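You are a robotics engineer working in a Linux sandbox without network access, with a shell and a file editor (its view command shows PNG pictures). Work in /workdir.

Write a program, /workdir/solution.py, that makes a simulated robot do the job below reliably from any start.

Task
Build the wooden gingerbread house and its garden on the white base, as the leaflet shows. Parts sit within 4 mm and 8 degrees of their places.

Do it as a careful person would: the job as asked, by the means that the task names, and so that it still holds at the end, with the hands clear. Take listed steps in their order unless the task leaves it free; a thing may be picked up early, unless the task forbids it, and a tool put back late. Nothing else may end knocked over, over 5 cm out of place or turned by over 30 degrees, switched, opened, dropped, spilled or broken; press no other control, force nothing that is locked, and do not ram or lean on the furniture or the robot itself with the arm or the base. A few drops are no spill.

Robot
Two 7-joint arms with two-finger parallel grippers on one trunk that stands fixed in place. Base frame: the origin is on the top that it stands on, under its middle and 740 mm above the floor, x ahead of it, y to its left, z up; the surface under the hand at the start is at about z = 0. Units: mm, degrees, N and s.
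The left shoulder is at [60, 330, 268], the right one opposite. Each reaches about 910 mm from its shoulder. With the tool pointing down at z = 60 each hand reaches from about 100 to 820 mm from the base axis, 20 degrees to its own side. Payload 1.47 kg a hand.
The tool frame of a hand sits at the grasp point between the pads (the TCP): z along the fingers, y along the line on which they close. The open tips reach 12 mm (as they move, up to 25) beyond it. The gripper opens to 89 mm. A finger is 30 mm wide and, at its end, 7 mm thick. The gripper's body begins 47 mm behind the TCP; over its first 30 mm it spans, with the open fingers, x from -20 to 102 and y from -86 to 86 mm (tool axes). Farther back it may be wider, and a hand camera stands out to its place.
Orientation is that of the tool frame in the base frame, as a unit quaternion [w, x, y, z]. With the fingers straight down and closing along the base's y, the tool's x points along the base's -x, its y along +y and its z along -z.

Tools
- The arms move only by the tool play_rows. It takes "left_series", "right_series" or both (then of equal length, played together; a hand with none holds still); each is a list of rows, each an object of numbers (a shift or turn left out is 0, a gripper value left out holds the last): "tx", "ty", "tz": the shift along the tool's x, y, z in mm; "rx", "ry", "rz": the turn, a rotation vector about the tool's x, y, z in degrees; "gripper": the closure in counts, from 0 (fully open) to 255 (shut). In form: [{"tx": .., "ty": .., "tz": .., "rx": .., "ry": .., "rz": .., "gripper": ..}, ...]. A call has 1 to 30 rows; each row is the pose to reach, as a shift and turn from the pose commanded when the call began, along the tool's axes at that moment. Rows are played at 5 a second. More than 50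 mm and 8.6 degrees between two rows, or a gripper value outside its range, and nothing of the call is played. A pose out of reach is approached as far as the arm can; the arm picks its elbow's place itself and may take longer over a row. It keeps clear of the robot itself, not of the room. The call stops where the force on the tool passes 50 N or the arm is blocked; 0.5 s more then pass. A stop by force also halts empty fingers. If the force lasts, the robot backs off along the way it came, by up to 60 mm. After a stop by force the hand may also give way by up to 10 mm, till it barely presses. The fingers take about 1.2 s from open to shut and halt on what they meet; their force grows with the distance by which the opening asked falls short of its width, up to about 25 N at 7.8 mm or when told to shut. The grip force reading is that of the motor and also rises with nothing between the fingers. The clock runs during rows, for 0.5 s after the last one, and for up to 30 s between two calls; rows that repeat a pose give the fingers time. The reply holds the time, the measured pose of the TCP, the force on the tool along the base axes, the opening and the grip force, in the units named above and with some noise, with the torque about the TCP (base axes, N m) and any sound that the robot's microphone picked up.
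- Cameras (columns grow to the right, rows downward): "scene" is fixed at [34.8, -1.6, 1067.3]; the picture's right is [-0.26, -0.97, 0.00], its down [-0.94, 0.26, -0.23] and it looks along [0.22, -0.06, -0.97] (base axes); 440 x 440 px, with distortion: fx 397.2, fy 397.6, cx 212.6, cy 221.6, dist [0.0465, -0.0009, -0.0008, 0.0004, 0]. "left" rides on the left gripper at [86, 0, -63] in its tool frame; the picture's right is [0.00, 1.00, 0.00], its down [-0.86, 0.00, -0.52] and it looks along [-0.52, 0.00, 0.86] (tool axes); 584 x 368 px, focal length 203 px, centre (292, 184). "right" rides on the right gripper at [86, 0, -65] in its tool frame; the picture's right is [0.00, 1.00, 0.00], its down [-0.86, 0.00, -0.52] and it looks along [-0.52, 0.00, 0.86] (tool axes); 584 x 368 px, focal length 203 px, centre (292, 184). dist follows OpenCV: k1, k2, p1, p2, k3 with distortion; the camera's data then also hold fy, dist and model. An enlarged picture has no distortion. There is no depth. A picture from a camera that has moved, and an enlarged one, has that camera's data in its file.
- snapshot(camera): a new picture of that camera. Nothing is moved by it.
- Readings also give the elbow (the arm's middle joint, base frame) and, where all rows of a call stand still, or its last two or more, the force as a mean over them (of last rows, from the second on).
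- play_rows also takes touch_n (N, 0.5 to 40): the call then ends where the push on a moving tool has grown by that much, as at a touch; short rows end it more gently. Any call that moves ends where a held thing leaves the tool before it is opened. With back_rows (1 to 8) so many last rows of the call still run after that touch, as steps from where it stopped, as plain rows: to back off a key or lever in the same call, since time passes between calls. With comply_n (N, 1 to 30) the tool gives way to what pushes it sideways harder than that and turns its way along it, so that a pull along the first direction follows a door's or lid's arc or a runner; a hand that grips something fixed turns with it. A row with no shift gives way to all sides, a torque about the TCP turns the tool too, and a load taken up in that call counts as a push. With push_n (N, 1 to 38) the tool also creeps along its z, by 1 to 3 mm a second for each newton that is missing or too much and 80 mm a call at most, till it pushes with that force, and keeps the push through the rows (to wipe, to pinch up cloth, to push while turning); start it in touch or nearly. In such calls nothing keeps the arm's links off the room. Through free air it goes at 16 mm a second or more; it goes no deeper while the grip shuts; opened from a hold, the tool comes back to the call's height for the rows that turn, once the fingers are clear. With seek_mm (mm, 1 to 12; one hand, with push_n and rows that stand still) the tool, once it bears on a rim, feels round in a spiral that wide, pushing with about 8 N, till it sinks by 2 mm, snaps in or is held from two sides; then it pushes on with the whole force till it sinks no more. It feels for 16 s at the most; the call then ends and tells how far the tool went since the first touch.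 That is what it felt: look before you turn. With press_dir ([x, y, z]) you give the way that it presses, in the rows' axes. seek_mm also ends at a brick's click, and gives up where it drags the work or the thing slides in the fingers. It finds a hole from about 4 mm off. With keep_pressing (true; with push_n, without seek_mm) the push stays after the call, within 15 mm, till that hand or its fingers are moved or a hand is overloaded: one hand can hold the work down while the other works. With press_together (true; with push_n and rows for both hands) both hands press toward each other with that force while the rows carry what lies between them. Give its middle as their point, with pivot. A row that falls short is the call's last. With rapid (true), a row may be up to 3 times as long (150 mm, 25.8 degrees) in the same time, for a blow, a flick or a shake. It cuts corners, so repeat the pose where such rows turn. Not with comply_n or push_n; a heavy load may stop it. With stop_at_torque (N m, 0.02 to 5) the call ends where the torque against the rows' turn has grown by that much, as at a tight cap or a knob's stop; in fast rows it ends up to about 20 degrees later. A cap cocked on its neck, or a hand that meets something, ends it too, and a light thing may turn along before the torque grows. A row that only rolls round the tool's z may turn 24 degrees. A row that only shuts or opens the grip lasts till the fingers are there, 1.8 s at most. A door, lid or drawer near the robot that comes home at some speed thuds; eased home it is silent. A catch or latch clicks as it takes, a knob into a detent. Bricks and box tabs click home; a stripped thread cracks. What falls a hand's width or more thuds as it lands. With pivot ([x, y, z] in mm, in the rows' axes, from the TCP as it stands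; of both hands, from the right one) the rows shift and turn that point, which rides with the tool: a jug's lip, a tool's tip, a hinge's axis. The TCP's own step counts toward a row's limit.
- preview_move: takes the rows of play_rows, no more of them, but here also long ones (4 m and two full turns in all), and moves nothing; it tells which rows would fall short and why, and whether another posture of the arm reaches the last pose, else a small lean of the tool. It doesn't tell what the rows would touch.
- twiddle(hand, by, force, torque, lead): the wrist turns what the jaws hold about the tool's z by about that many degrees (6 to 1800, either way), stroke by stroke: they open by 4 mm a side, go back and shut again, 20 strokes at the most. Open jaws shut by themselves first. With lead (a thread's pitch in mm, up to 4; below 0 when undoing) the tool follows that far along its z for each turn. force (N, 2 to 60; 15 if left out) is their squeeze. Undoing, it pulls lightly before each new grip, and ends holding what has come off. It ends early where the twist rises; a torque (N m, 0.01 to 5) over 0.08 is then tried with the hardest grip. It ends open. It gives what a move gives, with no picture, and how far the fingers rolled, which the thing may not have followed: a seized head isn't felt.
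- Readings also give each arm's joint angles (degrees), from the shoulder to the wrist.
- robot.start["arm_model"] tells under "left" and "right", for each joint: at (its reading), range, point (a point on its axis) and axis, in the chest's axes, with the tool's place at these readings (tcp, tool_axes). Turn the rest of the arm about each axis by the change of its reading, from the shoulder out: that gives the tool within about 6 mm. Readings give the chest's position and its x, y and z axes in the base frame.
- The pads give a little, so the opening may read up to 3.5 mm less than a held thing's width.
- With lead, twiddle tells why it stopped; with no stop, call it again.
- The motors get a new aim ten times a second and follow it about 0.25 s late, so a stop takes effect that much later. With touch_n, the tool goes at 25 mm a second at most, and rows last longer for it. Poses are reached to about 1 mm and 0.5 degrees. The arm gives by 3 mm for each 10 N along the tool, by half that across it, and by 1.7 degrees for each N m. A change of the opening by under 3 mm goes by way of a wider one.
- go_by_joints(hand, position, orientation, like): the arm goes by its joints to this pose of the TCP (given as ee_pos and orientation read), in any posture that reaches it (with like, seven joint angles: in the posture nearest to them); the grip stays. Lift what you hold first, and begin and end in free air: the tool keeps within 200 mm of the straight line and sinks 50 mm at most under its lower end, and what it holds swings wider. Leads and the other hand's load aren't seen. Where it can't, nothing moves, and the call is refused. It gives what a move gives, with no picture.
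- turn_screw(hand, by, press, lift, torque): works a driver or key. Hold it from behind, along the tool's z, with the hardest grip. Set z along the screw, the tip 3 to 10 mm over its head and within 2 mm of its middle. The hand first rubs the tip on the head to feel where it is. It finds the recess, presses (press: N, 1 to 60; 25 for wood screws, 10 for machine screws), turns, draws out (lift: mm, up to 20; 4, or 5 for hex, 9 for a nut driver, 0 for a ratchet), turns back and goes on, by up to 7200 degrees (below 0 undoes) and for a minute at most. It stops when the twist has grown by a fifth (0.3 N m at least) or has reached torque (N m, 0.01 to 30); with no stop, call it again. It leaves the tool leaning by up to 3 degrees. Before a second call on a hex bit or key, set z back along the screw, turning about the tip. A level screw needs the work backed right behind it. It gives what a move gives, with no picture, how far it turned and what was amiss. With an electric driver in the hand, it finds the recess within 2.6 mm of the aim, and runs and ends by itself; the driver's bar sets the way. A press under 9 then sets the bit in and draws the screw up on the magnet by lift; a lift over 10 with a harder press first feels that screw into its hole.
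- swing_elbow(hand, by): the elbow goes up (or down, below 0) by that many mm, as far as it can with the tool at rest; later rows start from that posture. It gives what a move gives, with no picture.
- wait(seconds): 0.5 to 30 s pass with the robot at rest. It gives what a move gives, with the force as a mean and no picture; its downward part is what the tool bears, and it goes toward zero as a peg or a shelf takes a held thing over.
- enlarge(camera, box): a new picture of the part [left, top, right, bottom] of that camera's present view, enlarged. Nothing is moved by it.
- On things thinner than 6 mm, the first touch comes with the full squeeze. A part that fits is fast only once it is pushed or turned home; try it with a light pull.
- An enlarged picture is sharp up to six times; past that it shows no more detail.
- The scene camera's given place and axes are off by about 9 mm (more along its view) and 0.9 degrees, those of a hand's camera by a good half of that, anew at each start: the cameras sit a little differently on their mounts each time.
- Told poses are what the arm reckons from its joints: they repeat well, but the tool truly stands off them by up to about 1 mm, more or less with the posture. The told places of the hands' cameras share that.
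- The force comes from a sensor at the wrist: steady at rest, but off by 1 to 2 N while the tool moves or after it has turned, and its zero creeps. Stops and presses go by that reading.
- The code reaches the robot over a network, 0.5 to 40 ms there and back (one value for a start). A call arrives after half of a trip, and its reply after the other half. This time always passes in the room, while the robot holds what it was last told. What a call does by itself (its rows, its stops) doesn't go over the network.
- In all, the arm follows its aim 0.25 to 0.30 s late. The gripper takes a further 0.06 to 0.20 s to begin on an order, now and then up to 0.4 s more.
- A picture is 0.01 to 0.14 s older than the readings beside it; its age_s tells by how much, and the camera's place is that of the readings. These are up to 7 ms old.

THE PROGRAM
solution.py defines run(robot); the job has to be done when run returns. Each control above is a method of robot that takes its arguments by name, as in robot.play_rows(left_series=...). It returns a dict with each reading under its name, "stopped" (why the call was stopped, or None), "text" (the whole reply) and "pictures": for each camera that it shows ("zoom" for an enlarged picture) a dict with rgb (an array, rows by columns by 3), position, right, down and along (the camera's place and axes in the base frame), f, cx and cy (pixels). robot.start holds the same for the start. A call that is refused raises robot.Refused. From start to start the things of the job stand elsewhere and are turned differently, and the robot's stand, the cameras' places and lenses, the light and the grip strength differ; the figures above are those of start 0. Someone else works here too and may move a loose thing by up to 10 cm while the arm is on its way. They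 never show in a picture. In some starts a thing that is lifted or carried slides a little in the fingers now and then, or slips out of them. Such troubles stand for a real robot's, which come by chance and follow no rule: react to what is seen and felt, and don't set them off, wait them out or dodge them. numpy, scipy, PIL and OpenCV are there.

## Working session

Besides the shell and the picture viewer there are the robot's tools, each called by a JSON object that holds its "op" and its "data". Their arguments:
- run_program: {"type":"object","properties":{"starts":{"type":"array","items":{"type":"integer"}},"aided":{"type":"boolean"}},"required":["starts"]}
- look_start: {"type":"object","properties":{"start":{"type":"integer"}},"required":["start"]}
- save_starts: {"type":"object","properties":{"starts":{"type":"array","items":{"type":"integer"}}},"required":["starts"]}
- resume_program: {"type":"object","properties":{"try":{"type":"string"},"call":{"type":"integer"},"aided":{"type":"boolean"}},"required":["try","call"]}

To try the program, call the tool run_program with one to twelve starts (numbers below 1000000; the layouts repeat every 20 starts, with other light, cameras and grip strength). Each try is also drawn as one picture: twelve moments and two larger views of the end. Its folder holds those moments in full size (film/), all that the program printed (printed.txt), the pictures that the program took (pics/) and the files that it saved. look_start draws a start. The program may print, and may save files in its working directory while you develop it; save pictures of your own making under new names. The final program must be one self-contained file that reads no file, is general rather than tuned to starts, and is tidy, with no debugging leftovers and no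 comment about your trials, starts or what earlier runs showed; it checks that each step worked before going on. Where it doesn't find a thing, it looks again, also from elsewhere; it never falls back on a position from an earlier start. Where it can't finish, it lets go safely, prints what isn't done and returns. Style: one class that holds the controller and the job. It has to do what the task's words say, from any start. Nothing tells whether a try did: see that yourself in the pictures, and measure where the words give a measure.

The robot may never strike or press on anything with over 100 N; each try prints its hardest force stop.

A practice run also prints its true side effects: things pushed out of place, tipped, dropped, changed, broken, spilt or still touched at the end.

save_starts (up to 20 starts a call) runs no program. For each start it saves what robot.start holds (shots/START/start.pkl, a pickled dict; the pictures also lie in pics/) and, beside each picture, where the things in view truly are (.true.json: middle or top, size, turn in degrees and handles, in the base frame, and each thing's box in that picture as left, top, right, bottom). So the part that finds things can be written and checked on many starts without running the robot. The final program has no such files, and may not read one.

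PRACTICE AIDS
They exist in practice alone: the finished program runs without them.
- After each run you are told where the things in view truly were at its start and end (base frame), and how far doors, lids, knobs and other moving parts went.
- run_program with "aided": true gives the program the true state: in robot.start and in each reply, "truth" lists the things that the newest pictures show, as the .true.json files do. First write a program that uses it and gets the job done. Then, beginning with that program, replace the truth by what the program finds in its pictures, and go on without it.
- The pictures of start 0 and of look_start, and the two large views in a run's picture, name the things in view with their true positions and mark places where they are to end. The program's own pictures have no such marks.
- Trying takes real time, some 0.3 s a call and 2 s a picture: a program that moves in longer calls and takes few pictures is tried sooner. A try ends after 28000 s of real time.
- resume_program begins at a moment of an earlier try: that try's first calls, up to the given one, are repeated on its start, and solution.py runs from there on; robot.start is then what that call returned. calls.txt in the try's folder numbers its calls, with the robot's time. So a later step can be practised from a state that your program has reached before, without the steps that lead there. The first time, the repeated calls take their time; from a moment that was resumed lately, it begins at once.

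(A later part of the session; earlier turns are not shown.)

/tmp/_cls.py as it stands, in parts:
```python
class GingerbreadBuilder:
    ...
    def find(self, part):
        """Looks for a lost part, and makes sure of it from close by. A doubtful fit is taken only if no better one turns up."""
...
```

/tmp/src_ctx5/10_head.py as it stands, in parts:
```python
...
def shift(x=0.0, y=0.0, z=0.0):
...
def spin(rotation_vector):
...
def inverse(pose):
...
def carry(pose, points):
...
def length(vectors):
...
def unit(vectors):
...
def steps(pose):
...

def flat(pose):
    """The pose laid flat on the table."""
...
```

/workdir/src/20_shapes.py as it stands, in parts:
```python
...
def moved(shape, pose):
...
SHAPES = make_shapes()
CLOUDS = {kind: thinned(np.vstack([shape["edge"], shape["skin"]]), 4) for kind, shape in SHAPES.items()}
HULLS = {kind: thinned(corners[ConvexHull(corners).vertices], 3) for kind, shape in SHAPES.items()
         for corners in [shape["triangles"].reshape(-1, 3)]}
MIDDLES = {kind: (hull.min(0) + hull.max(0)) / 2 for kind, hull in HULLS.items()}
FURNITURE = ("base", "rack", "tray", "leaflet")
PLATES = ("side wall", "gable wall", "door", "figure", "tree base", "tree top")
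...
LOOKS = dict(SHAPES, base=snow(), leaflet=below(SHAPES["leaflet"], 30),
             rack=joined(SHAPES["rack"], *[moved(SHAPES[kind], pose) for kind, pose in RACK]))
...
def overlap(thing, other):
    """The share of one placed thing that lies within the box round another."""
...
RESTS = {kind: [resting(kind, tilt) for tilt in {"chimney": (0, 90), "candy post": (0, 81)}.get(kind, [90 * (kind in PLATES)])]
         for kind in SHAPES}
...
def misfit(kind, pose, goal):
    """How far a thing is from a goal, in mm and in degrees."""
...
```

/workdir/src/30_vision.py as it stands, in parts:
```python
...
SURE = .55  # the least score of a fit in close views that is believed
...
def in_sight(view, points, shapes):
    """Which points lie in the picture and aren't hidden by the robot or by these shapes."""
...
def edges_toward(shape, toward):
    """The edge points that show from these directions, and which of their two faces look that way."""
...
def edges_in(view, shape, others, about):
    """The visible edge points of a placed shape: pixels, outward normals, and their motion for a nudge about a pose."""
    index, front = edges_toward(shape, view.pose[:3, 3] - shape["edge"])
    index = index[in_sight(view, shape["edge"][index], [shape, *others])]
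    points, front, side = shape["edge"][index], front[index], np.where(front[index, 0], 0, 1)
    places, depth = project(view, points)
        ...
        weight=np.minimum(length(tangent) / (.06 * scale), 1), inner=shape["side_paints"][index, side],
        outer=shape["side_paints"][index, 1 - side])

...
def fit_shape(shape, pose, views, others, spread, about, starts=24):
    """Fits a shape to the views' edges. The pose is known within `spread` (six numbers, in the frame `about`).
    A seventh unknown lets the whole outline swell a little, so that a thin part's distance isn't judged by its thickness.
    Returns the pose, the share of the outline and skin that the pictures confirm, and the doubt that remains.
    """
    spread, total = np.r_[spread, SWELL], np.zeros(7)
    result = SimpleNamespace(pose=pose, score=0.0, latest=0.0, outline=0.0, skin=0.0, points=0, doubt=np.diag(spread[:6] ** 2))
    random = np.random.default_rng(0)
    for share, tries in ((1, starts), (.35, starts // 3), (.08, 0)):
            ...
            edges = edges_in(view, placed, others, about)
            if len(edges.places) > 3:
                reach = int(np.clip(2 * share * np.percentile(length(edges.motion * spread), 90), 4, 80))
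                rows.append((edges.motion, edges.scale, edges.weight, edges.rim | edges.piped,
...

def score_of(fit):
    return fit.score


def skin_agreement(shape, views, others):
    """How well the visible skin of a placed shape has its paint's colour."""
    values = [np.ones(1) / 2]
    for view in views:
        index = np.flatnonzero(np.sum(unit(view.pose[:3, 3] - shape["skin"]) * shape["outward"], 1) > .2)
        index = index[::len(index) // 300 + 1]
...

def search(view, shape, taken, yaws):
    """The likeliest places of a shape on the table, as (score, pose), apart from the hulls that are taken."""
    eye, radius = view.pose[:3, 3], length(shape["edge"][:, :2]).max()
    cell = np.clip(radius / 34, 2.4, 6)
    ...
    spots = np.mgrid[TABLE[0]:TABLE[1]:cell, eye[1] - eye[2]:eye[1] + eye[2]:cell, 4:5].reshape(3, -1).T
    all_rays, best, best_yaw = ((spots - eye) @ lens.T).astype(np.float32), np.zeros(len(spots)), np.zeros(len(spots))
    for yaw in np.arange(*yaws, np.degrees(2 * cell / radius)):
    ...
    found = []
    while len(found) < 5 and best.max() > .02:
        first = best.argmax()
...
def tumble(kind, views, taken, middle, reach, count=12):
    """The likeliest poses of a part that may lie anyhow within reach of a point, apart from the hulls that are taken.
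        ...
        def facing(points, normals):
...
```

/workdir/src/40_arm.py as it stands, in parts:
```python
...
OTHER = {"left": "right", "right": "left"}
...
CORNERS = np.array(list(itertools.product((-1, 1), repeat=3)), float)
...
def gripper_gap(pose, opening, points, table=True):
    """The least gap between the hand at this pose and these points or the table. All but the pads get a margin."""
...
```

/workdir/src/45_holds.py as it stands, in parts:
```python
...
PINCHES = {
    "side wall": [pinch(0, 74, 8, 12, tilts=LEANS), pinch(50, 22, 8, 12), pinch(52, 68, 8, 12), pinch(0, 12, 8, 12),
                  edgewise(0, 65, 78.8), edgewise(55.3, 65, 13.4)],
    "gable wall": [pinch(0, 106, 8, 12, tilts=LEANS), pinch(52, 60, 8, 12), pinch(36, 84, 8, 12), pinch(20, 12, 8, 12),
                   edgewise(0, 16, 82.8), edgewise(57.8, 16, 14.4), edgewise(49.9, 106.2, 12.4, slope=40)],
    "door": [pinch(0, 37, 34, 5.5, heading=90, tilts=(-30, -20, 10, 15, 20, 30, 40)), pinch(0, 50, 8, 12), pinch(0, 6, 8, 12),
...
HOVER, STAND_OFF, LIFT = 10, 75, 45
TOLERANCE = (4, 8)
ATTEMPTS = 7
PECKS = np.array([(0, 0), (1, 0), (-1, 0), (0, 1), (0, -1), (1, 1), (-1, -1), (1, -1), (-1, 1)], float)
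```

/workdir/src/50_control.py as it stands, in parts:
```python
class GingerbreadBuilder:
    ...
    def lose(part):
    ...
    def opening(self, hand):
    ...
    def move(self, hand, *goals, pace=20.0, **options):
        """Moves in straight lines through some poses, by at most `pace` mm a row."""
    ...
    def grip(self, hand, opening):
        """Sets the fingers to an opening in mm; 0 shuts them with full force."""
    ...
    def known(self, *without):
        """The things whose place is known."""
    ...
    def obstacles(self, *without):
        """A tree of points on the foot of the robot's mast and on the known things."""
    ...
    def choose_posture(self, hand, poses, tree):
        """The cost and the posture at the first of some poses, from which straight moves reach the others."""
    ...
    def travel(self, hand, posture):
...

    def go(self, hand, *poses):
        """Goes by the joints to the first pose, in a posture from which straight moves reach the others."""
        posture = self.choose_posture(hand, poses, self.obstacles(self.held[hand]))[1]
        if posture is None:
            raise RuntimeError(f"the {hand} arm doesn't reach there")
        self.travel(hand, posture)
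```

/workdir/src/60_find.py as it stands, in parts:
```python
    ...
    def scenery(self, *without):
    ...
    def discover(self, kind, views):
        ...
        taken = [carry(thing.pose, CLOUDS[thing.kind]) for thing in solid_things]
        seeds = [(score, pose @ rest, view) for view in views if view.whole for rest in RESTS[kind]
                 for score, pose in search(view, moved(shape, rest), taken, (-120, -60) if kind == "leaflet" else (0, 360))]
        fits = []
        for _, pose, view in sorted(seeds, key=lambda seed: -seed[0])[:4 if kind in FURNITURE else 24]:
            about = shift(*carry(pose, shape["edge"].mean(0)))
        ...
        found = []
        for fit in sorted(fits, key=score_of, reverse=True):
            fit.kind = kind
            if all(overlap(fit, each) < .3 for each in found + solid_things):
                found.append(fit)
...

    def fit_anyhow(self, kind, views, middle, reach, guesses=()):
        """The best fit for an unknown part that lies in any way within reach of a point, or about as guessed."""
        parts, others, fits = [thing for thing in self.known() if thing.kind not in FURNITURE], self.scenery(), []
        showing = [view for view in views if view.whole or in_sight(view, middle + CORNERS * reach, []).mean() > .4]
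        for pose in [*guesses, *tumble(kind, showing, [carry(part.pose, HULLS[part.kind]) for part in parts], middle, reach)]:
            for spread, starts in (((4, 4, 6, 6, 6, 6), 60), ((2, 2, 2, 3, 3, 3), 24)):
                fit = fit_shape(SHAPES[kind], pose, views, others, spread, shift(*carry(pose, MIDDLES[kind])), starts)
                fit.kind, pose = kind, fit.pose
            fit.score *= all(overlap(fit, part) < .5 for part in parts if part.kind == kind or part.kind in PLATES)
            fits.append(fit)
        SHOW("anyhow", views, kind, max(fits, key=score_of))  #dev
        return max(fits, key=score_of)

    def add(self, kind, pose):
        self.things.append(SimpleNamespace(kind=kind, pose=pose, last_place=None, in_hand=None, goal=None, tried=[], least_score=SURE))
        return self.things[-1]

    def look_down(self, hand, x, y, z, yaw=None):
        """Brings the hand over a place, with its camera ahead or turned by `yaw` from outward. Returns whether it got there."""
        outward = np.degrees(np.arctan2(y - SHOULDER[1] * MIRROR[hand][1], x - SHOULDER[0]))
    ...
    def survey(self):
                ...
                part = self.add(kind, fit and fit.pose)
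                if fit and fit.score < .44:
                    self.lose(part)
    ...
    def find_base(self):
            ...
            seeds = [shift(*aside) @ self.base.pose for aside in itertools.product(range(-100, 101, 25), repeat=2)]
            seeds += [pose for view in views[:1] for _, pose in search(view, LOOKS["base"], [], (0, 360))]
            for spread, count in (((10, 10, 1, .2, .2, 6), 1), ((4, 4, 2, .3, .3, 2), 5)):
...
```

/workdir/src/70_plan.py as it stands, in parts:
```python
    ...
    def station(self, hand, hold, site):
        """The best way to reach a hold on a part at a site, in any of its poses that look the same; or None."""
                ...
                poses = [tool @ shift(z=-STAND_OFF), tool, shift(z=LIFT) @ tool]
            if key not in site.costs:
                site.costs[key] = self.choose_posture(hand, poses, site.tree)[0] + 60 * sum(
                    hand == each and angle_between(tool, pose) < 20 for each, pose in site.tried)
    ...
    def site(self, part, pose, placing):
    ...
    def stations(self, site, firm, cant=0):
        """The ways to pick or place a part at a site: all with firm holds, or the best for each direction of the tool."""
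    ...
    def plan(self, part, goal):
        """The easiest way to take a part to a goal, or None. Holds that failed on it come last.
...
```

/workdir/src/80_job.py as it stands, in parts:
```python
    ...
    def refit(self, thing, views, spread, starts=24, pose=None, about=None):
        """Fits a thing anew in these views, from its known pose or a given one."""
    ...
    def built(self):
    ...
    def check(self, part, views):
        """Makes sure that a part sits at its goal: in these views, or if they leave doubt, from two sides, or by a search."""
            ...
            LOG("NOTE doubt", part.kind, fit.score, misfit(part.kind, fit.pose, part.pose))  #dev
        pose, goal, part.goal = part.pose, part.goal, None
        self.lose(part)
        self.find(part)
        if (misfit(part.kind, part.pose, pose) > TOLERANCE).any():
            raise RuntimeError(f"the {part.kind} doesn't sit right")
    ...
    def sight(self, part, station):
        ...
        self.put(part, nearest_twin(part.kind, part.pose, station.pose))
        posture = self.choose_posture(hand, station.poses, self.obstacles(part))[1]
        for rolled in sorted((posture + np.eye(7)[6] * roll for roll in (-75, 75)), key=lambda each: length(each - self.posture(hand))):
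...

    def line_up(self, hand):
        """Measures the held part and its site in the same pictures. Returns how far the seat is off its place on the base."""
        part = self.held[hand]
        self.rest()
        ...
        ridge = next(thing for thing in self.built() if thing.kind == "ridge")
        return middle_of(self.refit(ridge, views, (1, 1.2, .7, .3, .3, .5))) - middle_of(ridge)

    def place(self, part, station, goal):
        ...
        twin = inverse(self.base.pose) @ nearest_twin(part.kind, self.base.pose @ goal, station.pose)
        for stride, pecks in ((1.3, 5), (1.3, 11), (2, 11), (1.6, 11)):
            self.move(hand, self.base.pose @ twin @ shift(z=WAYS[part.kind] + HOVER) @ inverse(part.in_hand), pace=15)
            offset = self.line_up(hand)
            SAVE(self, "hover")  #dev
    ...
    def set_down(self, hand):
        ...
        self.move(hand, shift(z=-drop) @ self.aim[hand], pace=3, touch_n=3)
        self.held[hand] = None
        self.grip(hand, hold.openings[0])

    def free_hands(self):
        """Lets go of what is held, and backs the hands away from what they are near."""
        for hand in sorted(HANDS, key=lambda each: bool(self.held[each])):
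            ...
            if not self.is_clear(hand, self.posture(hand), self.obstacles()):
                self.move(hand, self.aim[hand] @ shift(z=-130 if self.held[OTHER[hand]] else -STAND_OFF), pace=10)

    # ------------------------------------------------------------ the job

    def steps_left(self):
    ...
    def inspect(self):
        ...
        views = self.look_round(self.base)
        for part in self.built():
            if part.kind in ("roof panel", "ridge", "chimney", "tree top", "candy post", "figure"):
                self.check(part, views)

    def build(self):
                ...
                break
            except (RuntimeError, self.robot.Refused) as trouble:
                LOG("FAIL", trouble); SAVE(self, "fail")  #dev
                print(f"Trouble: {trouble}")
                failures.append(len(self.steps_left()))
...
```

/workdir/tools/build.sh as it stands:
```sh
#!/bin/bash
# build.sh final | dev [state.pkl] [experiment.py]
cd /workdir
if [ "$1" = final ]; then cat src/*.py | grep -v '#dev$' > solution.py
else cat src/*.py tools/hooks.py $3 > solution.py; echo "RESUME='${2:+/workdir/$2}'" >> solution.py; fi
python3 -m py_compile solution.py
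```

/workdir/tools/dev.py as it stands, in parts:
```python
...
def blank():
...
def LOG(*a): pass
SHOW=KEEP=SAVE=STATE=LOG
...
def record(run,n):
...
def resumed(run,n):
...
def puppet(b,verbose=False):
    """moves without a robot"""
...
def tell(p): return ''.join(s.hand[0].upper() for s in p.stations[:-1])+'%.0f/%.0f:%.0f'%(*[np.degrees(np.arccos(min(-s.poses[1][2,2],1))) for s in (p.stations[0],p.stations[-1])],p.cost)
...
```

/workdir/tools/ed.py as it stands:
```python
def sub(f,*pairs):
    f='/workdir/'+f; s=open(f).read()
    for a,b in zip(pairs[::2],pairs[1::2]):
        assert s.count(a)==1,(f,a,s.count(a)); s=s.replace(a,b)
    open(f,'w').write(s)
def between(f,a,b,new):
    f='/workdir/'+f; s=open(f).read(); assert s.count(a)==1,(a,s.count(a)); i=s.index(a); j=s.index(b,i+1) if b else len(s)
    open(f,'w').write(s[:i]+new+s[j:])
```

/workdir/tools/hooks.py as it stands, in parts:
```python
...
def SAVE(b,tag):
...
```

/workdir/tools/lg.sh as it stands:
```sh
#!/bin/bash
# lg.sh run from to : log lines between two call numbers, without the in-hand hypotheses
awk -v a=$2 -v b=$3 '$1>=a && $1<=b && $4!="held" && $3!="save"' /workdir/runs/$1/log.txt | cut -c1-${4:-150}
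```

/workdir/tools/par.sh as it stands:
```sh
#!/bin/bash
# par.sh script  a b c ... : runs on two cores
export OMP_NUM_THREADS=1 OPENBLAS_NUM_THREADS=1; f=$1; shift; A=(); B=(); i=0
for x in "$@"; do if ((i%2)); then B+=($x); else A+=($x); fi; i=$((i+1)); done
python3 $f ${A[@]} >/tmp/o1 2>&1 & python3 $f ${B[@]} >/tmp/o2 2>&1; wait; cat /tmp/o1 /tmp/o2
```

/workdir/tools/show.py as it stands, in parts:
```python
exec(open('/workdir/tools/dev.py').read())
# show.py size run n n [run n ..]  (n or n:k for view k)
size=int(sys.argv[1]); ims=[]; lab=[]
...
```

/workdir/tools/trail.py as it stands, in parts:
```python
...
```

View /workdir/v/a.png

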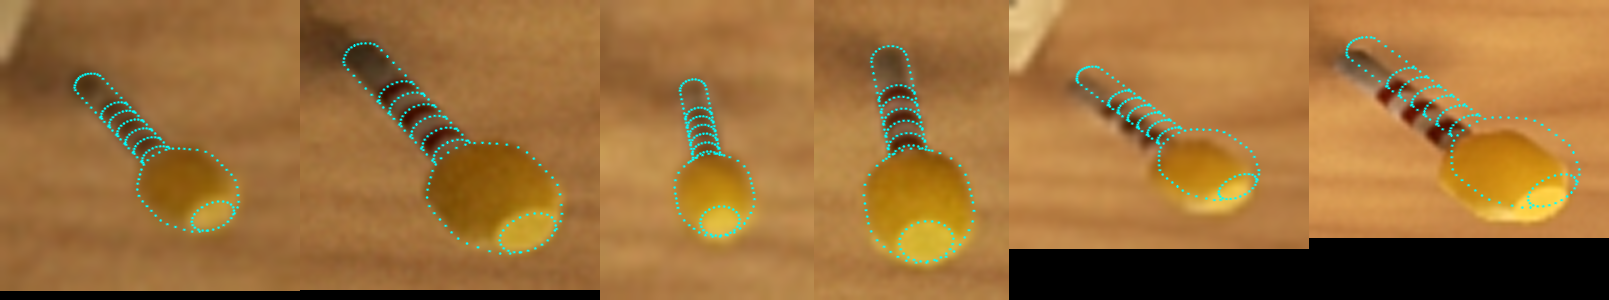

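```bash
cd /workdir; python3 - <<'E'
exec(open('/workdir/tools/ed.py').read())
sub('src/30_vision.py',
'''    index, front = edges_toward(shape, view.pose[:3, 3] - shape["edge"])
    index = index[in_sight(view, shape["edge"][index], [shape, *others])]
''','''    facing, front = edges_toward(shape, view.pose[:3, 3] - shape["edge"])
    index = facing[in_sight(view, shape["edge"][facing], [shape, *others])]
''',
'''        outer=shape["side_paints"][index, 1 - side])''','''        outer=shape["side_paints"][index, 1 - side], shown=len(index) / len(facing))''',
'''    Returns the pose, the share of the outline and skin that the pictures confirm, and the doubt that remains.
''','''    Returns the pose, how much of the outline shows, the share of it and of the skin that the pictures confirm, and the
    doubt that remains.
''',
'''    result = SimpleNamespace(pose=pose, score=0.0, latest=0.0, outline=0.0, skin=0.0, points=0, doubt=np.diag(spread[:6] ** 2))
''','''    result = SimpleNamespace(pose=pose, score=0.0, latest=0.0, outline=0.0, skin=0.0, shown=0.0, points=0,
                             doubt=np.diag(spread[:6] ** 2))
''',
'''            if len(edges.places) > 3:
''','''            result.shown = max(result.shown, edges.shown * (not tries))
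            if len(edges.places) > 3:
''',
'''def score_of(fit):
    return fit.score
''','''def score_of(fit):
    return fit.score


def as_finding(fit, kind):
    """Makes a fit a finding of a thing that wasn't known to be there. It counts for less if little of the thing shows."""
    fit.kind, fit.score = kind, fit.score * min(fit.shown / .55, 1) ** .7
    return fit
''',
'''def search(view, shape, taken, yaws):
    """The likeliest places of a shape on the table, as (score, pose), apart from the hulls that are taken."""
''','''def search(view, shape, taken, yaws, least_y):
    """The likeliest places of a shape on the table, as (score, pose), apart from the hulls that are taken."""
''',
'''    all_rays, best, best_yaw''','''    spots = spots[spots[:, 1] > min(least_y, eye[1])]
    all_rays, best, best_yaw''',
'''while len(found) < 5 and''','''while len(found) < 6 and''')
sub('src/60_find.py',
'''        seeds = [(score, pose @ rest, view) for view in views if view.whole for rest in RESTS[kind]
                 for score, pose in search(view, moved(shape, rest), taken, (-120, -60) if kind == "leaflet" else (0, 360))]
''','''        yaws = (-120, -60) if kind == "leaflet" else (0, 360)
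        seeds = [(score, pose @ rest, view) for view in views if view.whole for rest in RESTS[kind]
                 for score, pose in search(view, moved(shape, rest), taken, yaws, self.right_limit - 50)]
''',
'''[:4 if kind in FURNITURE else 24]''','''[:4 if kind in FURNITURE else 30]''',
'''        for fit in sorted(fits, key=score_of, reverse=True):
            fit.kind = kind
''','''        for fit in sorted((as_finding(fit, kind) for fit in fits), key=score_of, reverse=True):
''',
'''                fit.kind, pose = kind, fit.pose
            fit.score *=''','''                pose = fit.pose
            as_finding(fit, kind).score *=''',
'''search(view, LOOKS["base"], [], (0, 360))''','''search(view, LOOKS["base"], [], (0, 360), self.right_limit)''')
E
tools/lg.sh 032_start80 288 342; grep "^307 " runs/032_start80/log.txt | grep held; n=$(grep "^307 " runs/032_start80/log.txt | grep held | head -1 | awk '{print substr($3,2)}'); python3 tools/show.py 600 032_start80 $((n-1)):2 $n:0
```

```text
288 414s #91 site site 0.82(0.82 0.84) n1030 [0.39 -0.26 0.30 0.09 -0.07 -0.00]
288 414s #92 look roof panel 0.94(0.94 0.83) n948 [0.38 -0.51 -0.32 0.14 -0.08 0.01]
288 414s placed roof panel [0.40 -0.48 -0.32 0.14 -0.08 0.01]
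288 414s ===== roof panel right 172.54 [0.11 0.00 37.18 173.87 0.00 -46.59]
295 426s #93 look roof panel 0.90(0.90 0.82) n1061 [0.08 0.23 -0.55 -0.17 0.29 0.01]
298 428s #94 look roof panel 0.89(0.90 0.78) n1559 [0.00 0.00 0.04 0.01 0.05 0.00]
303 436s grasp [0.22 0.12 -0.20 -0.19 0.12 0.24] F[-0.1, -0.1, -0.1] M[-0.01, 0.01, -0.01] w19.2
307 440s FAIL the roof panel has shifted too far in the fingers
308 440s NOTE refused right [-6.00 -43.70 -0.20 175.60 -0.50 71.40 -1.70] [-8.85 -35.17 -0.74 173.38 -5.55 71.40 -6.00] [-0.30 -15.00 0.20 117.90 0.10
310 443s NOTE refused right [-7.40 -46.10 -1.10 169.10 -4.20 84.90 -5.40] [-8.85 -35.17 -0.74 173.38 -5.55 71.40 -6.00] [-0.30 -15.00 0.20 117.90 0.10
312 444s NOTE refused right [-8.40 -49.00 -0.10 160.90 -4.60 97.70 -7.90] [-8.85 -35.17 -0.74 173.38 -5.55 71.40 -6.00] [-0.30 -15.00 0.20 117.90 0.10
314 446s NOTE refused right [-7.00 -48.60 -0.90 147.30 -5.00 110.90 -8.00] [-8.85 -35.17 -0.74 173.38 -5.55 71.40 -6.00] [-0.30 -15.00 0.20 117.90 0.1
314 446s FAIL there is no free way for the right arm
319 456s ===== roof panel left 153.56 [0.09 0.05 37.18 161.14 43.18 -43.18]
327 470s #99 look roof panel 0.09(0.13 0.42) n1067 [9.32 -0.33 -2.43 -2.11 0.45 0.78]
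327 470s FAIL the roof panel isn't where it was
334 474s #100 anyhow roof panel 0.89(0.90 0.79) n1231 
342 493s #101 anyhow roof panel 0.89(0.89 0.83) n1036 
342 493s NOTE find roof panel 0.89 0.89 0.00 [166.94 263.07 18.17] [-0.06 -0.05 1.00]
342 493s ===== roof panel left 159.56 [0.11 0.00 37.18 173.87 0.00 -46.59]
307 440s #95 held roof panel 0.08(0.15 0.17) n407 [0.11 -0.13 0.30 0.01 0.10 -0.01]
307 440s #96 held roof panel 0.10(0.20 0.18) n428 [2.44 0.07 0.37 -0.10 -0.39 0.10]
307 440s #97 held roof panel 0.10(0.23 0.03) n107 [-2.86 -0.01 -5.80 -0.15 20.02 0.02]
307 440s #98 held roof panel 0.11(0.20 0.18) n432 [0.29 0.11 -1.83 -0.12 -2.23 0.08]
```

View /workdir/v/a.png

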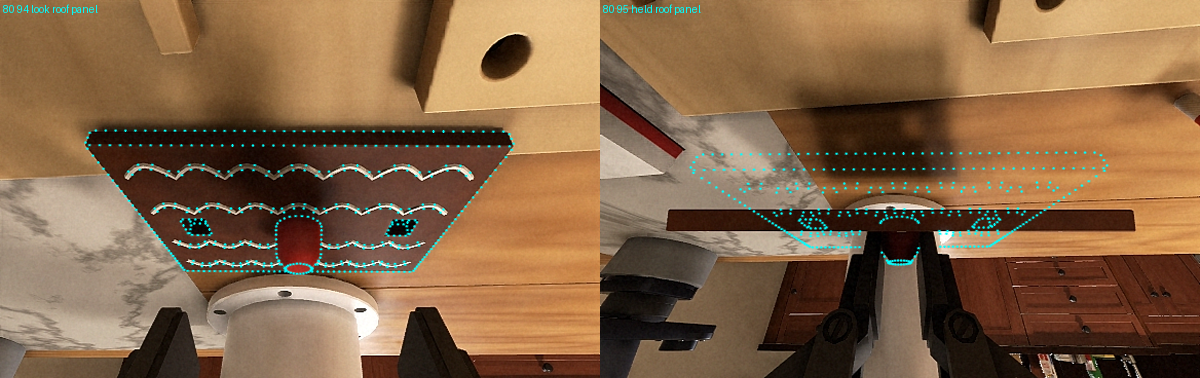

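```bash
cd /workdir; tools/lg.sh 032_start98 479 585 | grep -v "look\|site"; python3 tools/trail.py 032_start98 479 536; sed -n '498,503p' runs/032_start98/calls.txt
```

```text
479 648s placed candy post [0.36 -0.04 0.39 0.22 0.75 0.02]
479 648s ===== candy post right 141.76 [12.00 0.00 64.07 180.00 0.00 0.00]
495 672s grasp [0.15 0.90 0.06 0.07 -0.06 -0.14] F[0.1, -0.3, 0.1] M[0.0, 0.01, 0.02] w21.6
499 675s hold [0.80 0.48 -0.65 -0.13 0.07 -0.08]
500 681s STOP go_by_joints stopped (right hand): the held thing left the tool; the commanded pose is now the measured one
500 681s SOUND ['heard: thud'] ['heard', 'stopped (right hand)']
500 681s FAIL the candy post slipped out of the fingers
501 682s STOP go_by_joints stopped (right hand): the held thing left the tool; the commanded pose is now the measured one
502 684s FAIL stopped (right hand): the held thing left the tool; the commanded pose is now the measured one
509 688s #175 anyhow candy post 0.71(0.74 0.74) n275 
515 698s #176 anyhow candy post 0.89(0.89 0.93) n378 
515 698s NOTE find candy post 0.71 0.89 0.00 [412.47 -340.42 18.60] [0.33 0.93 0.17]
515 698s ===== candy post right 143.11 [15.62 0.00 60.43 178.46 0.00 -23.49]
531 726s grasp [0.20 -0.15 0.19 0.01 0.07 0.02] F[-0.1, 0.3, 0.5] M[0.01, -0.01, -0.02] w22.1
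535 729s hold [0.20 -0.35 -0.42 0.20 0.14 0.02]
536 734s SOUND ['heard: thud, thud'] ['heard']
536 734s FAIL the candy post slipped out of the fingers
537 735s STOP go_by_joints stopped (right hand): the held thing left the tool; the commanded pose is now the measured one
538 737s FAIL stopped (right hand): the held thing left the tool; the commanded pose is now the measured one
546 742s #183 anyhow candy post 0.00(0.00 0.00) n0 
552 753s #184 anyhow candy post 0.90(0.90 0.95) n359 
552 753s NOTE find candy post 0.68 0.90 0.00 [373.77 -284.16 17.98] [0.96 0.23 0.16]
552 753s ===== candy post right 176.18 [18.18 0.00 55.98 173.87 0.00 -46.59]
568 784s grasp [-0.24 0.35 0.12 -0.04 0.18 -0.14] F[-0.3, -0.3, -0.1] M[0.01, -0.02, 0.03] w21.6
572 787s hold [0.51 0.23 0.08 -0.11 0.01 0.02]
579 798s hold [0.86 0.15 -0.12 -0.12 -0.14 0.06]
582 804s lower [0.50 -0.17 0.14 0.08 0.22 -0.10] F[-0.1, 0.1, 0.6] M[-0.06, 0.01, -0.01] w21.6
   left [-10. -15.   0. 118.   0.  77. -25.] [456. 400. 316.] [ 1.  -0.3 -0. ]
   right [51. 42. -0. 68.  6. 99. 10.] [377.  94. 150.] [ 0.7  0.6 -0.5]
   right [ 31.  32.   3.  77.  20. 106.  -8.] [405.   7. 217.] [ 0.6  0.7 -0.5]
   right [-11.  15.  -7. 149.  70.  74. -89.] [ 374. -222.   69.] [1.  0.  0.2]
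   right [ -11.   15.   -7.  149.   70.   74. -164.] [ 374. -222.   69.] [0.  0.4 0.9]
   right [  3. -17.   1. 121.   0.  76.   4.] [ 452. -301.  310.] [1. 0. 0.]
   right [ -2. -15.   0. 149.   0.  46.  50.] [ 410. -341.  133.] [ 0.6 -0.8 -0. ]
   right [ -2. -15.   0. 149.   0.  46. -50.] [ 410. -341.  133.] [ 0.7  0.7 -0. ]
   right [-41.   7.   2. 142.  40.  71. -74.] [ 355. -396.   86.] [1.  0.1 0.1]
   right [-55.  19.   3. 140.  55.  76. -85.] [ 374. -428.   70.] [ 0.9 -0.3  0.2]
   right [ -55.   19.    3.  140.   55.   76. -160.] [ 374. -428.   70.] [0.2 0.4 0.9]
498 675.2 s wait
499 675.2 s enlarge
500 681.0 s go_by_joints
501 682.0 s go_by_joints
502 684.0 s wait
503 686.6 s go_by_joints
```

```bash
cd /workdir; python3 - <<'E'
exec(open('/workdir/tools/ed.py').read())
sub('src/70_plan.py',
'''            if key not in site.costs:
''','''            if site.costs.get(key, np.inf) > 200:  # holds in one direction are about as easy to reach, unless they are hard to
''')
sub('src/50_control.py',
'''    def go(self, hand, *poses):
        """Goes by the joints to the first pose, in a posture from which straight moves reach the others."""
        posture = self.choose_posture(hand, poses, self.obstacles(self.held[hand]))[1]
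        if posture is None:
            raise RuntimeError(f"the {hand} arm doesn't reach there")
        self.travel(hand, posture)
''','''    def posture_for(self, hand, poses, part):
        posture = self.choose_posture(hand, poses, self.obstacles(part))[1]
        if posture is None:
            raise RuntimeError(f"the {hand} arm doesn't reach there")
        return posture

    def go(self, hand, *poses):
        """Goes by the joints to the first pose, in a posture from which straight moves reach the others."""
        self.travel(hand, self.posture_for(hand, poses, self.held[hand]))
''')
sub('src/80_job.py',
'''self.choose_posture(hand, station.poses, self.obstacles(part))[1]''','''self.posture_for(hand, station.poses, part)''',
'''        pose, goal, part.goal = part.pose, part.goal, None
        self.lose(part)
        self.find(part)
''','''        pose, goal, part.pose, part.goal = part.pose, part.goal, fit.pose, None
        if fit.score < SURE:
            self.lose(part)
            self.find(part)
''',
'''    def line_up(self, hand):
        """Measures the held part and its site in the same pictures. Returns how far the seat is off its place on the base."""
''','''    def line_up(self, hand, play):
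        """Measures the held part and its site in the same pictures.

        Returns how far the seat is off its place on the base: the chimney's seat is the ridge, which can slide by `play`.
        """
''',
'''self.refit(ridge, views, (1, 1.2, .7, .3, .3, .5)))''','''self.refit(ridge, views, (1, play, .7, .3, .3, .5), 60))''',
'''        for stride, pecks in ((1.3, 5), (1.3, 11), (2, 11), (1.6, 11)):''','''        for stride, pecks, play in ((1.3, 5, 1.2), (1.3, 11, 8), (2, 11, 3), (1.6, 11, 12)):''',
'''self.line_up(hand)''','''self.line_up(hand, play)''',
'''        self.held[hand] = None
        self.grip(hand, hold.openings[0])
''','''        self.held[hand] = None
        self.grip(hand, hold.openings[0])
        self.move(hand, self.aim[hand] @ shift(z=-STAND_OFF), pace=10)
        self.lose(part)
''',
'''                self.move(hand, self.aim[hand] @ shift(z=-130 if self.held[OTHER[hand]] else -STAND_OFF), pace=10)
''','''                self.move(hand, self.aim[hand] @ shift(z=-130 if self.held[OTHER[hand]] else -STAND_OFF), pace=10)
            if self.opening(hand) < 2:
                self.grip(hand, 60)
''',
'''        for part in self.built():
            if part.kind in ("roof panel", "ridge", "chimney", "tree top", "candy post", "figure"):
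                self.check(part, views)
''','''        for kind, part in itertools.product(("figure", "candy post", "tree top", "chimney", "roof panel"), self.built()):
            if part.kind == kind:
                self.check(part, views)
''',
'''            except (RuntimeError, self.robot.Refused) as trouble:
                LOG("FAIL", trouble); SAVE(self, "fail")  #dev
''','''            except Exception as trouble:
                LOG("FAIL", trouble, "" if type(trouble) is RuntimeError else traceback.format_exc()); SAVE(self, "fail")  #dev
''')
sub('src/45_holds.py','ATTEMPTS = 7','ATTEMPTS = 8')
E
cat > /tmp/t.py <<'E'
exec(open('/workdir/tools/dev.py').read())
b=puppet(resumed('032_start82',159)); k,G=b.steps_left()[0]; t=[t for t in b.things if t.kind==k and t.goal is None][0]
p=b.plan(t,b.base.pose@G); s=p.stations[0]; print(tell(p),s.opening,steps(s.hold.pose),gripper_gap(s.poses[1],s.opening,b.obstacles(t).data))
c=resumed('032_start82',171); u=[t for t in c.things if t.kind==k and t.goal is None][0]; print(steps(inverse(s.pose)@u.pose))
for o in c.known(u): print(o.kind,round(gripper_gap(u.pose@s.hold.pose,s.opening,carry(o.pose,CLOUDS[o.kind])),1),end='; ')
E
python3 /tmp/t.py; tools/lg.sh 032_start82 159 185
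```

```text
L15/15:134 17.0 [  3.46   0.    86.93 178.46   0.   -23.49] 1.624999999999993
[ 0.06  0.05 -0.07  6.15 -0.26 -0.09]
base 10.0; leaflet 10.0; rack 10.0; side wall 10.0; gable wall -6.9; gable wall 10.0; door 10.0; figure 10.0; tree base 10.0; tree top 10.0; tray 10.0; roof panel 10.0; roof panel 10.0; ridge 10.0; candy post 10.0; candy post 10.0; chimney 10.0; 159 239s #33 site site 0.82(0.82 0.97) n739 [-0.30 -0.19 0.01 0.03 0.02 0.00]
159 239s #34 look side wall 0.94(0.94 0.85) n312 [0.18 0.09 0.08 -0.30 -0.20 -0.11]
159 239s placed side wall [0.33 -0.14 0.08 -0.30 -0.20 -0.11]
159 239s ===== side wall left 134.46 [3.46 0.00 86.93 178.46 0.00 -23.49]
167 250s #35 look side wall 0.89(0.89 0.82) n596 [-0.13 -4.64 0.14 6.16 -0.27 -0.06]
170 252s #36 look side wall 0.90(0.90 0.85) n749 [-0.01 -0.01 0.04 -0.01 0.01 -0.02]
171 253s FAIL there is less room round the side wall than it seemed
172 255s ===== side wall left 177.05 [-11.19 0.00 93.38 173.87 -0.00 46.59]
177 261s #37 look side wall 0.87(0.87 0.88) n164 [-0.60 0.41 -0.11 0.39 -0.02 -0.08]
180 263s #38 look side wall 0.88(0.88 0.89) n324 [0.15 -0.11 0.02 -0.15 -0.12 0.02]
185 272s grasp [0.48 -0.08 -0.16 0.00 -0.17 0.15] F[0.2, 0.0, -0.1] M[0.02, -0.01, 0.0] w8.1
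```

```bash
cd /workdir; cat tools/t_find.py; time tools/par.sh tools/t_plan.py $(seq 0 19) | cut -c1-160
```

```text
exec(open('/workdir/tools/dev.py').read())
for name in sys.argv[1:]:
    s,V=survey_views(name); w=world(s%20); b=world(s%20); b.things=[t for t in b.things if t.kind in('base','rack','leaflet')+PLATES]; t0=time.time()
    R=[v for v in V if v.hand=='right']; L=[v for v in V if v.hand=='left']; loose=R+L[:len(L)//2]
    b.find_tray(R); out=['tray(%.0f %.0f %.0f)'%tuple(steps(b.things[-1].pose)[[0,1,5]]) if b.things[-1].kind=='tray' else 'NO TRAY']
    if name.isdigit() and b.things[-1].kind=='tray':
        f=f'/workdir/data/found{s}.pkl'; F=[t for t in load(f) if t.kind!='tray']+[b.things[-1]]; pickle.dump(F,open(f,'wb'))
    for kind in ("roof panel", "ridge", "candy post", "chimney"):
        fits=[f for f in b.discover(kind,loose) if f.score>.15]
        for fit in fits[:1+(kind in('roof panel','candy post'))]:
            old=fit.score
            if len(RESTS[kind])>1: fit=max(fit,b.fit_anyhow(kind,loose,middle_of(fit),(20,20,25)),key=score_of)
            b.add(kind,fit.pose); e=min([misfit(kind,fit.pose,t.pose) for t in w.things if t.kind==kind],key=lambda m:m[0],default=np.zeros(2))
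            if (e>(7,14)).any(): out.append('%s %.2f>%.2f(%.0f,%.0f)'%(kind[:4],old,fit.score,*e))
    print(s%20,name[-3:],*out,'%.0fs'%(time.time()-t0),flush=True)
0 roof R22/10:175 legs 52 esc 0 51s
2  legs 46 esc 0 43s
4  legs 52 esc 0 42s
6  legs 62 esc 0 40s
8 chim R31/60:265 legs 64 esc 0 39s
10 door L15/15:196 chim R43/45:230 cand R0/0:154 legs 47 esc 0 57s
12  legs 61 esc 0 50s
14  legs 54 esc 0 39s
16 door R15/15:168 chim R42/45:225 legs 65 esc 0 65s
18  legs 54 esc 0 42s
1 cand R21/60:278 legs 52 esc 0 51s
3  legs 60 esc 0 41s
5  legs 51 esc 0 30s
7 side L30/30:155 chim R44/45:216 legs 51 esc 0 59s
9 door L15/15:193 chim RL29/30:510 legs 57 esc 0 67s
11  legs 58 esc 0 44s
13  legs 61 esc 0 59s
15 side L30/30:168 legs 55 esc 0 62s
17 door L15/15:171 legs 55 esc 0 60s
19  legs 45 esc 0 35s
real	8m31.371s
user	16m7.644s
sys	0m5.788s
```

```bash
cd /workdir; time tools/par.sh tools/t_find.py $(ls -d runs/032_start* | xargs -n1 basename) | cut -c1-160; tools/build.sh dev
```

```text
2 rt2 tray(361 -130 -90) cand 0.51>0.51(9,21) 54s
1 t81 tray(350 -361 -92) cand 0.41>0.41(18,58) 42s
7 t87 tray(304 -310 -90) cand 0.36>0.39(15,46) 47s
9 t89 tray(355 -160 -89) cand 0.52>0.52(10,1) 56s
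12 t92 NO TRAY ridg 0.56>0.56(9,2) cand 0.33>0.36(17,47) chim 0.37>0.37(8,6) 54s
16 t96 tray(304 -209 -90) chim 0.24>0.28(187,59) 56s
0 t80 tray(354 -360 -90) cand 0.41>0.41(19,2) 50s
2 t82 tray(358 -128 -89) cand 0.39>0.42(9,27) 45s
8 t88 tray(353 -359 -91) ridg 0.62>0.62(12,4) chim 0.52>0.52(8,4) 48s
10 t90 tray(355 -360 -90) chim 0.49>0.49(10,86) 48s
14 t94 tray(355 -59 -90) 60s
18 t98 tray(360 -260 -90) 55s
real	5m10.124s
user	9m57.254s
sys	0m12.724s
```

```bash
cd /workdir; tools/lg.sh 032_start82 56 124 | grep "anyhow\|find"; tools/lg.sh 032_start82 523 590 | grep "=====\|look"; python3 tools/show.py 450 032_start82 15 17
```

```text
56 65s #9 anyhow candy post 0.32(0.34 0.71) n1082 
56 65s #10 anyhow candy post 0.42(0.45 0.73) n978 
56 65s #11 anyhow chimney 0.48(0.50 0.73) n998 
64 100s #12 anyhow ridge 0.70(0.70 1.00) n396 
71 116s #13 anyhow ridge 0.86(0.86 1.00) n490 
71 116s NOTE find ridge 0.70 0.86 0.00 [172.00 18.23 17.65] [0.00 -0.01 1.00]
78 125s #14 anyhow candy post 0.55(0.56 0.79) n331 
84 135s #15 anyhow candy post 0.45(0.46 0.78) n290 
84 135s NOTE find candy post 0.55 0.45 0.00 [250.21 -262.89 31.63] [0.08 -0.29 0.96]
91 145s #16 anyhow candy post 0.58(0.58 0.86) n313 
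98 151s #17 anyhow candy post 0.44(0.44 0.78) n324 
104 161s #18 anyhow candy post 0.44(0.44 0.79) n359 
104 161s NOTE find candy post 0.44 0.44 0.00 [255.29 -260.29 32.81] [0.11 -0.59 0.80]
111 170s #19 anyhow candy post 0.37(0.41 0.66) n102 
117 182s #20 anyhow candy post 0.17(0.21 0.58) n379 
117 182s NOTE find candy post 0.37 0.17 0.00 [224.91 -595.57 13.09] [0.22 -0.91 -0.34]
124 191s #21 anyhow candy post 0.18(0.31 0.25) n304 
523 715s #167 look tree top 0.97(0.97 0.92) n148 [0.26 0.21 -0.80 0.13 -0.17 0.28]
523 715s ===== candy post left 180.21 [19.49 0.00 51.02 166.30 0.00 -68.88]
530 730s #168 look candy post 0.51(0.52 0.78) n320 [0.12 -0.76 0.31 -0.10 0.67 -0.25]
533 732s #169 look candy post 0.53(0.53 0.79) n480 [-0.08 0.05 -0.04 -0.03 0.14 -0.03]
557 762s #180 look candy post 0.78(0.78 0.85) n314 [0.36 0.63 0.24 -0.27 0.23 -0.00]
557 762s ===== candy post left 54.11 [4.03 0.00 63.54 178.46 0.00 -23.49]
564 772s #181 look candy post 0.74(0.74 0.95) n320 [-1.05 -0.20 -2.05 1.82 0.35 -0.30]
567 775s #182 look candy post 0.72(0.72 0.91) n495 [0.02 0.05 0.21 -0.16 -0.06 0.03]
590 804s #193 look candy post 0.77(0.77 0.95) n308 [0.59 0.25 0.99 -0.38 0.15 0.23]
590 804s ===== figure left 55.12 [0.00 0.00 80.38 180.00 0.00 0.00]
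```

View /workdir/v/a.png

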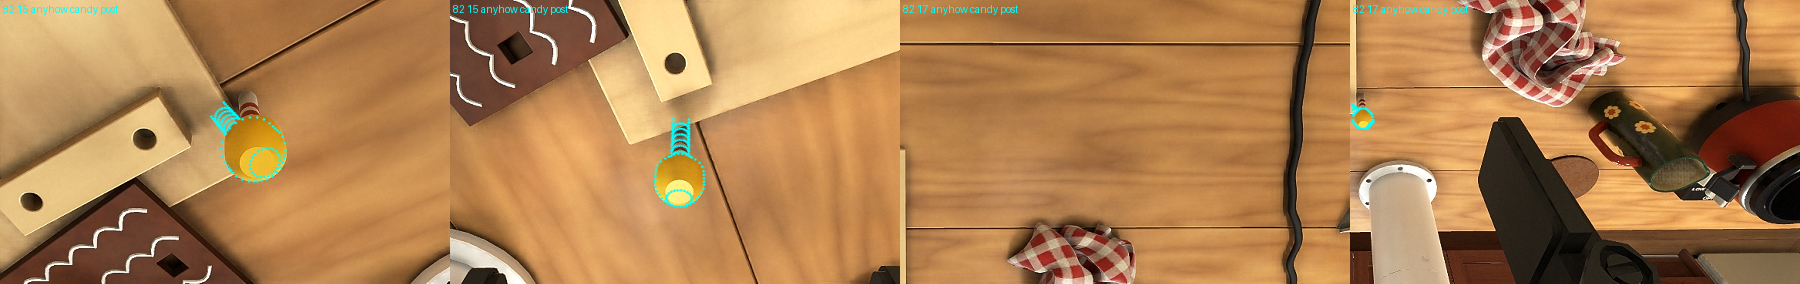

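```bash
cd /workdir; python3 - <<'E'
exec(open('/workdir/tools/ed.py').read())
between('src/60_find.py','    def fit_anyhow(','    def add(','''    def fit_anyhow(self, kind, views, middle, reach, guesses=()):
        """The best fit for an unknown part that lies in any way within reach of a point, or about as guessed."""
        parts, others = [thing for thing in self.known() if thing.kind not in FURNITURE], self.scenery()

        def polished(pose):
            for spread, starts in (((4, 4, 6, 6, 6, 6), 60), ((2, 2, 2, 3, 3, 3), 24)):
                fit = fit_shape(SHAPES[kind], pose, views, others, spread, shift(*carry(pose, MIDDLES[kind])), starts)
                pose = fit.pose
            as_finding(fit, kind).score *= all(overlap(fit, part) < .5 for part in parts if part.kind == kind or part.kind in PLATES)
            return fit

        showing = [view for view in views if view.whole or in_sight(view, middle + CORNERS * reach, []).mean() > .4]
        poses = [*guesses, *tumble(kind, showing, [carry(part.pose, HULLS[part.kind]) for part in parts], middle, reach)]
        fits = sorted(map(polished, poses), key=score_of)[-3:]
        fits += [polished(levelled(fit.pose, PINCHES[kind][0].pose[:3, 3])) for fit in fits]
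        SHOW("anyhow", views, kind, max(fits, key=score_of))  #dev
        return max(fits, key=score_of)

''')
sub('src/10_head.py','''def flat(pose):''','''def levelled(pose, pivot):
    """The pose turned about a point of its own until the steepest of its axes is upright."""
    axis, point = pose[:3, abs(pose[2, :3]).argmax()], carry(pose, pivot)
    lean = np.cross(axis * np.sign(axis[2]), (0, 0, 1))
    return shift(*point) @ spin(unit(lean) * np.degrees(np.arcsin(length(lean)))) @ shift(*-point) @ pose


def flat(pose):''')
sub('src/60_find.py','if fit and fit.score < .44:','if fit and fit.score < SURE:')
E
cat > tools/t_refind.py <<'E'
exec(open('/workdir/tools/dev.py').read())
# repeats the close searches of a run
for run in sys.argv[1:]:
    L=open(f'/workdir/runs/{run}/log.txt').read().split('\n'); out=[]
    for i,l in enumerate(L):
        if 'NOTE find' in l:
            k=record(run,int(L[i-1].split()[2][1:])); b=blank(); b.things=[SimpleNamespace(kind=q,pose=P) for q,P in k.things]; m=carry(k.pose,MIDDLES[k.name])
            f=b.fit_anyhow(k.name,k.views,m,(25,25,40),[k.pose]); old=float(l.split('[')[0].split()[-2])
            if abs(f.score-old)>.03: out.append('%s %.2f>%.2f(%.2f,%.0f,%.0f)'%(k.name[:4],old,f.score,f.shown,*misfit(k.name,f.pose,k.pose)))
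    print(run,*out,flush=True)
E
tools/par.sh tools/t_refind.py $(ls -d runs/032_start* | xargs -n1 basename) 031_start1 031_start19
```

```text
032_start2
032_start81
032_start87 cand 0.62>0.22(0.59,6,9) cand 0.29>0.24(0.46,5,1) cand 0.23>0.33(0.65,20,28) cand 0.57>0.35(0.49,11,28) cand 0.63>0.24(0.13,1,3) cand 0.41>0.22(0.64,20,64) cand 0.59>0.28(0.29,8,22) cand 0.57>0.28(0.56,9,2) cand 0.27>0.18(0.66,12,26) cand 0.37>0.27(0.36,2,0) cand 0.08>0.17(0.83,48,13) cand 0.63>0.23(0.11,4,26)
032_start89 door 0.54>0.60(0.76,5,18)
032_start92 ridg 0.70>0.55(0.49,4,7) ridg 0.70>0.64(0.50,12,6) ridg 0.57>0.53(0.44,26,73) ridg 0.77>0.43(0.70,37,11) ridg 0.71>0.64(0.49,12,7) ridg 0.41>0.45(0.80,38,28) ridg 0.77>0.67(0.52,33,18)
032_start96
031_start1 chim 0.76>0.71(0.93,0,0)
032_start80
032_start82 cand 0.45>0.71(0.77,7,17) cand 0.44>0.66(0.77,11,37)
032_start88
032_start90
032_start94
032_start98
031_start19 chim 0.72>0.65(0.94,0,0) chim 0.62>0.55(0.94,0,0)
```

```bash
cd /workdir; python3 - <<'E'
exec(open('/workdir/tools/ed.py').read())
sub('src/60_find.py','''all(overlap(fit, part) < .5 for part in parts if part.kind == kind or part.kind in PLATES)''','''all(overlap(fit, thing) < .5 for thing in self.known() if thing.kind in (kind, "base", *PLATES))''')
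E
python3 tools/t_refind.py 032_start92; tools/build.sh dev
```

```text
032_start92 ridg 0.70>0.40(0.71,27,8) ridg 0.70>0.44(0.83,35,6) ridg 0.57>0.50(0.69,27,138) ridg 0.77>0.43(0.70,37,11) ridg 0.71>0.45(0.83,34,7) ridg 0.41>0.45(0.80,38,28) ridg 0.77>0.67(0.52,33,18)
```

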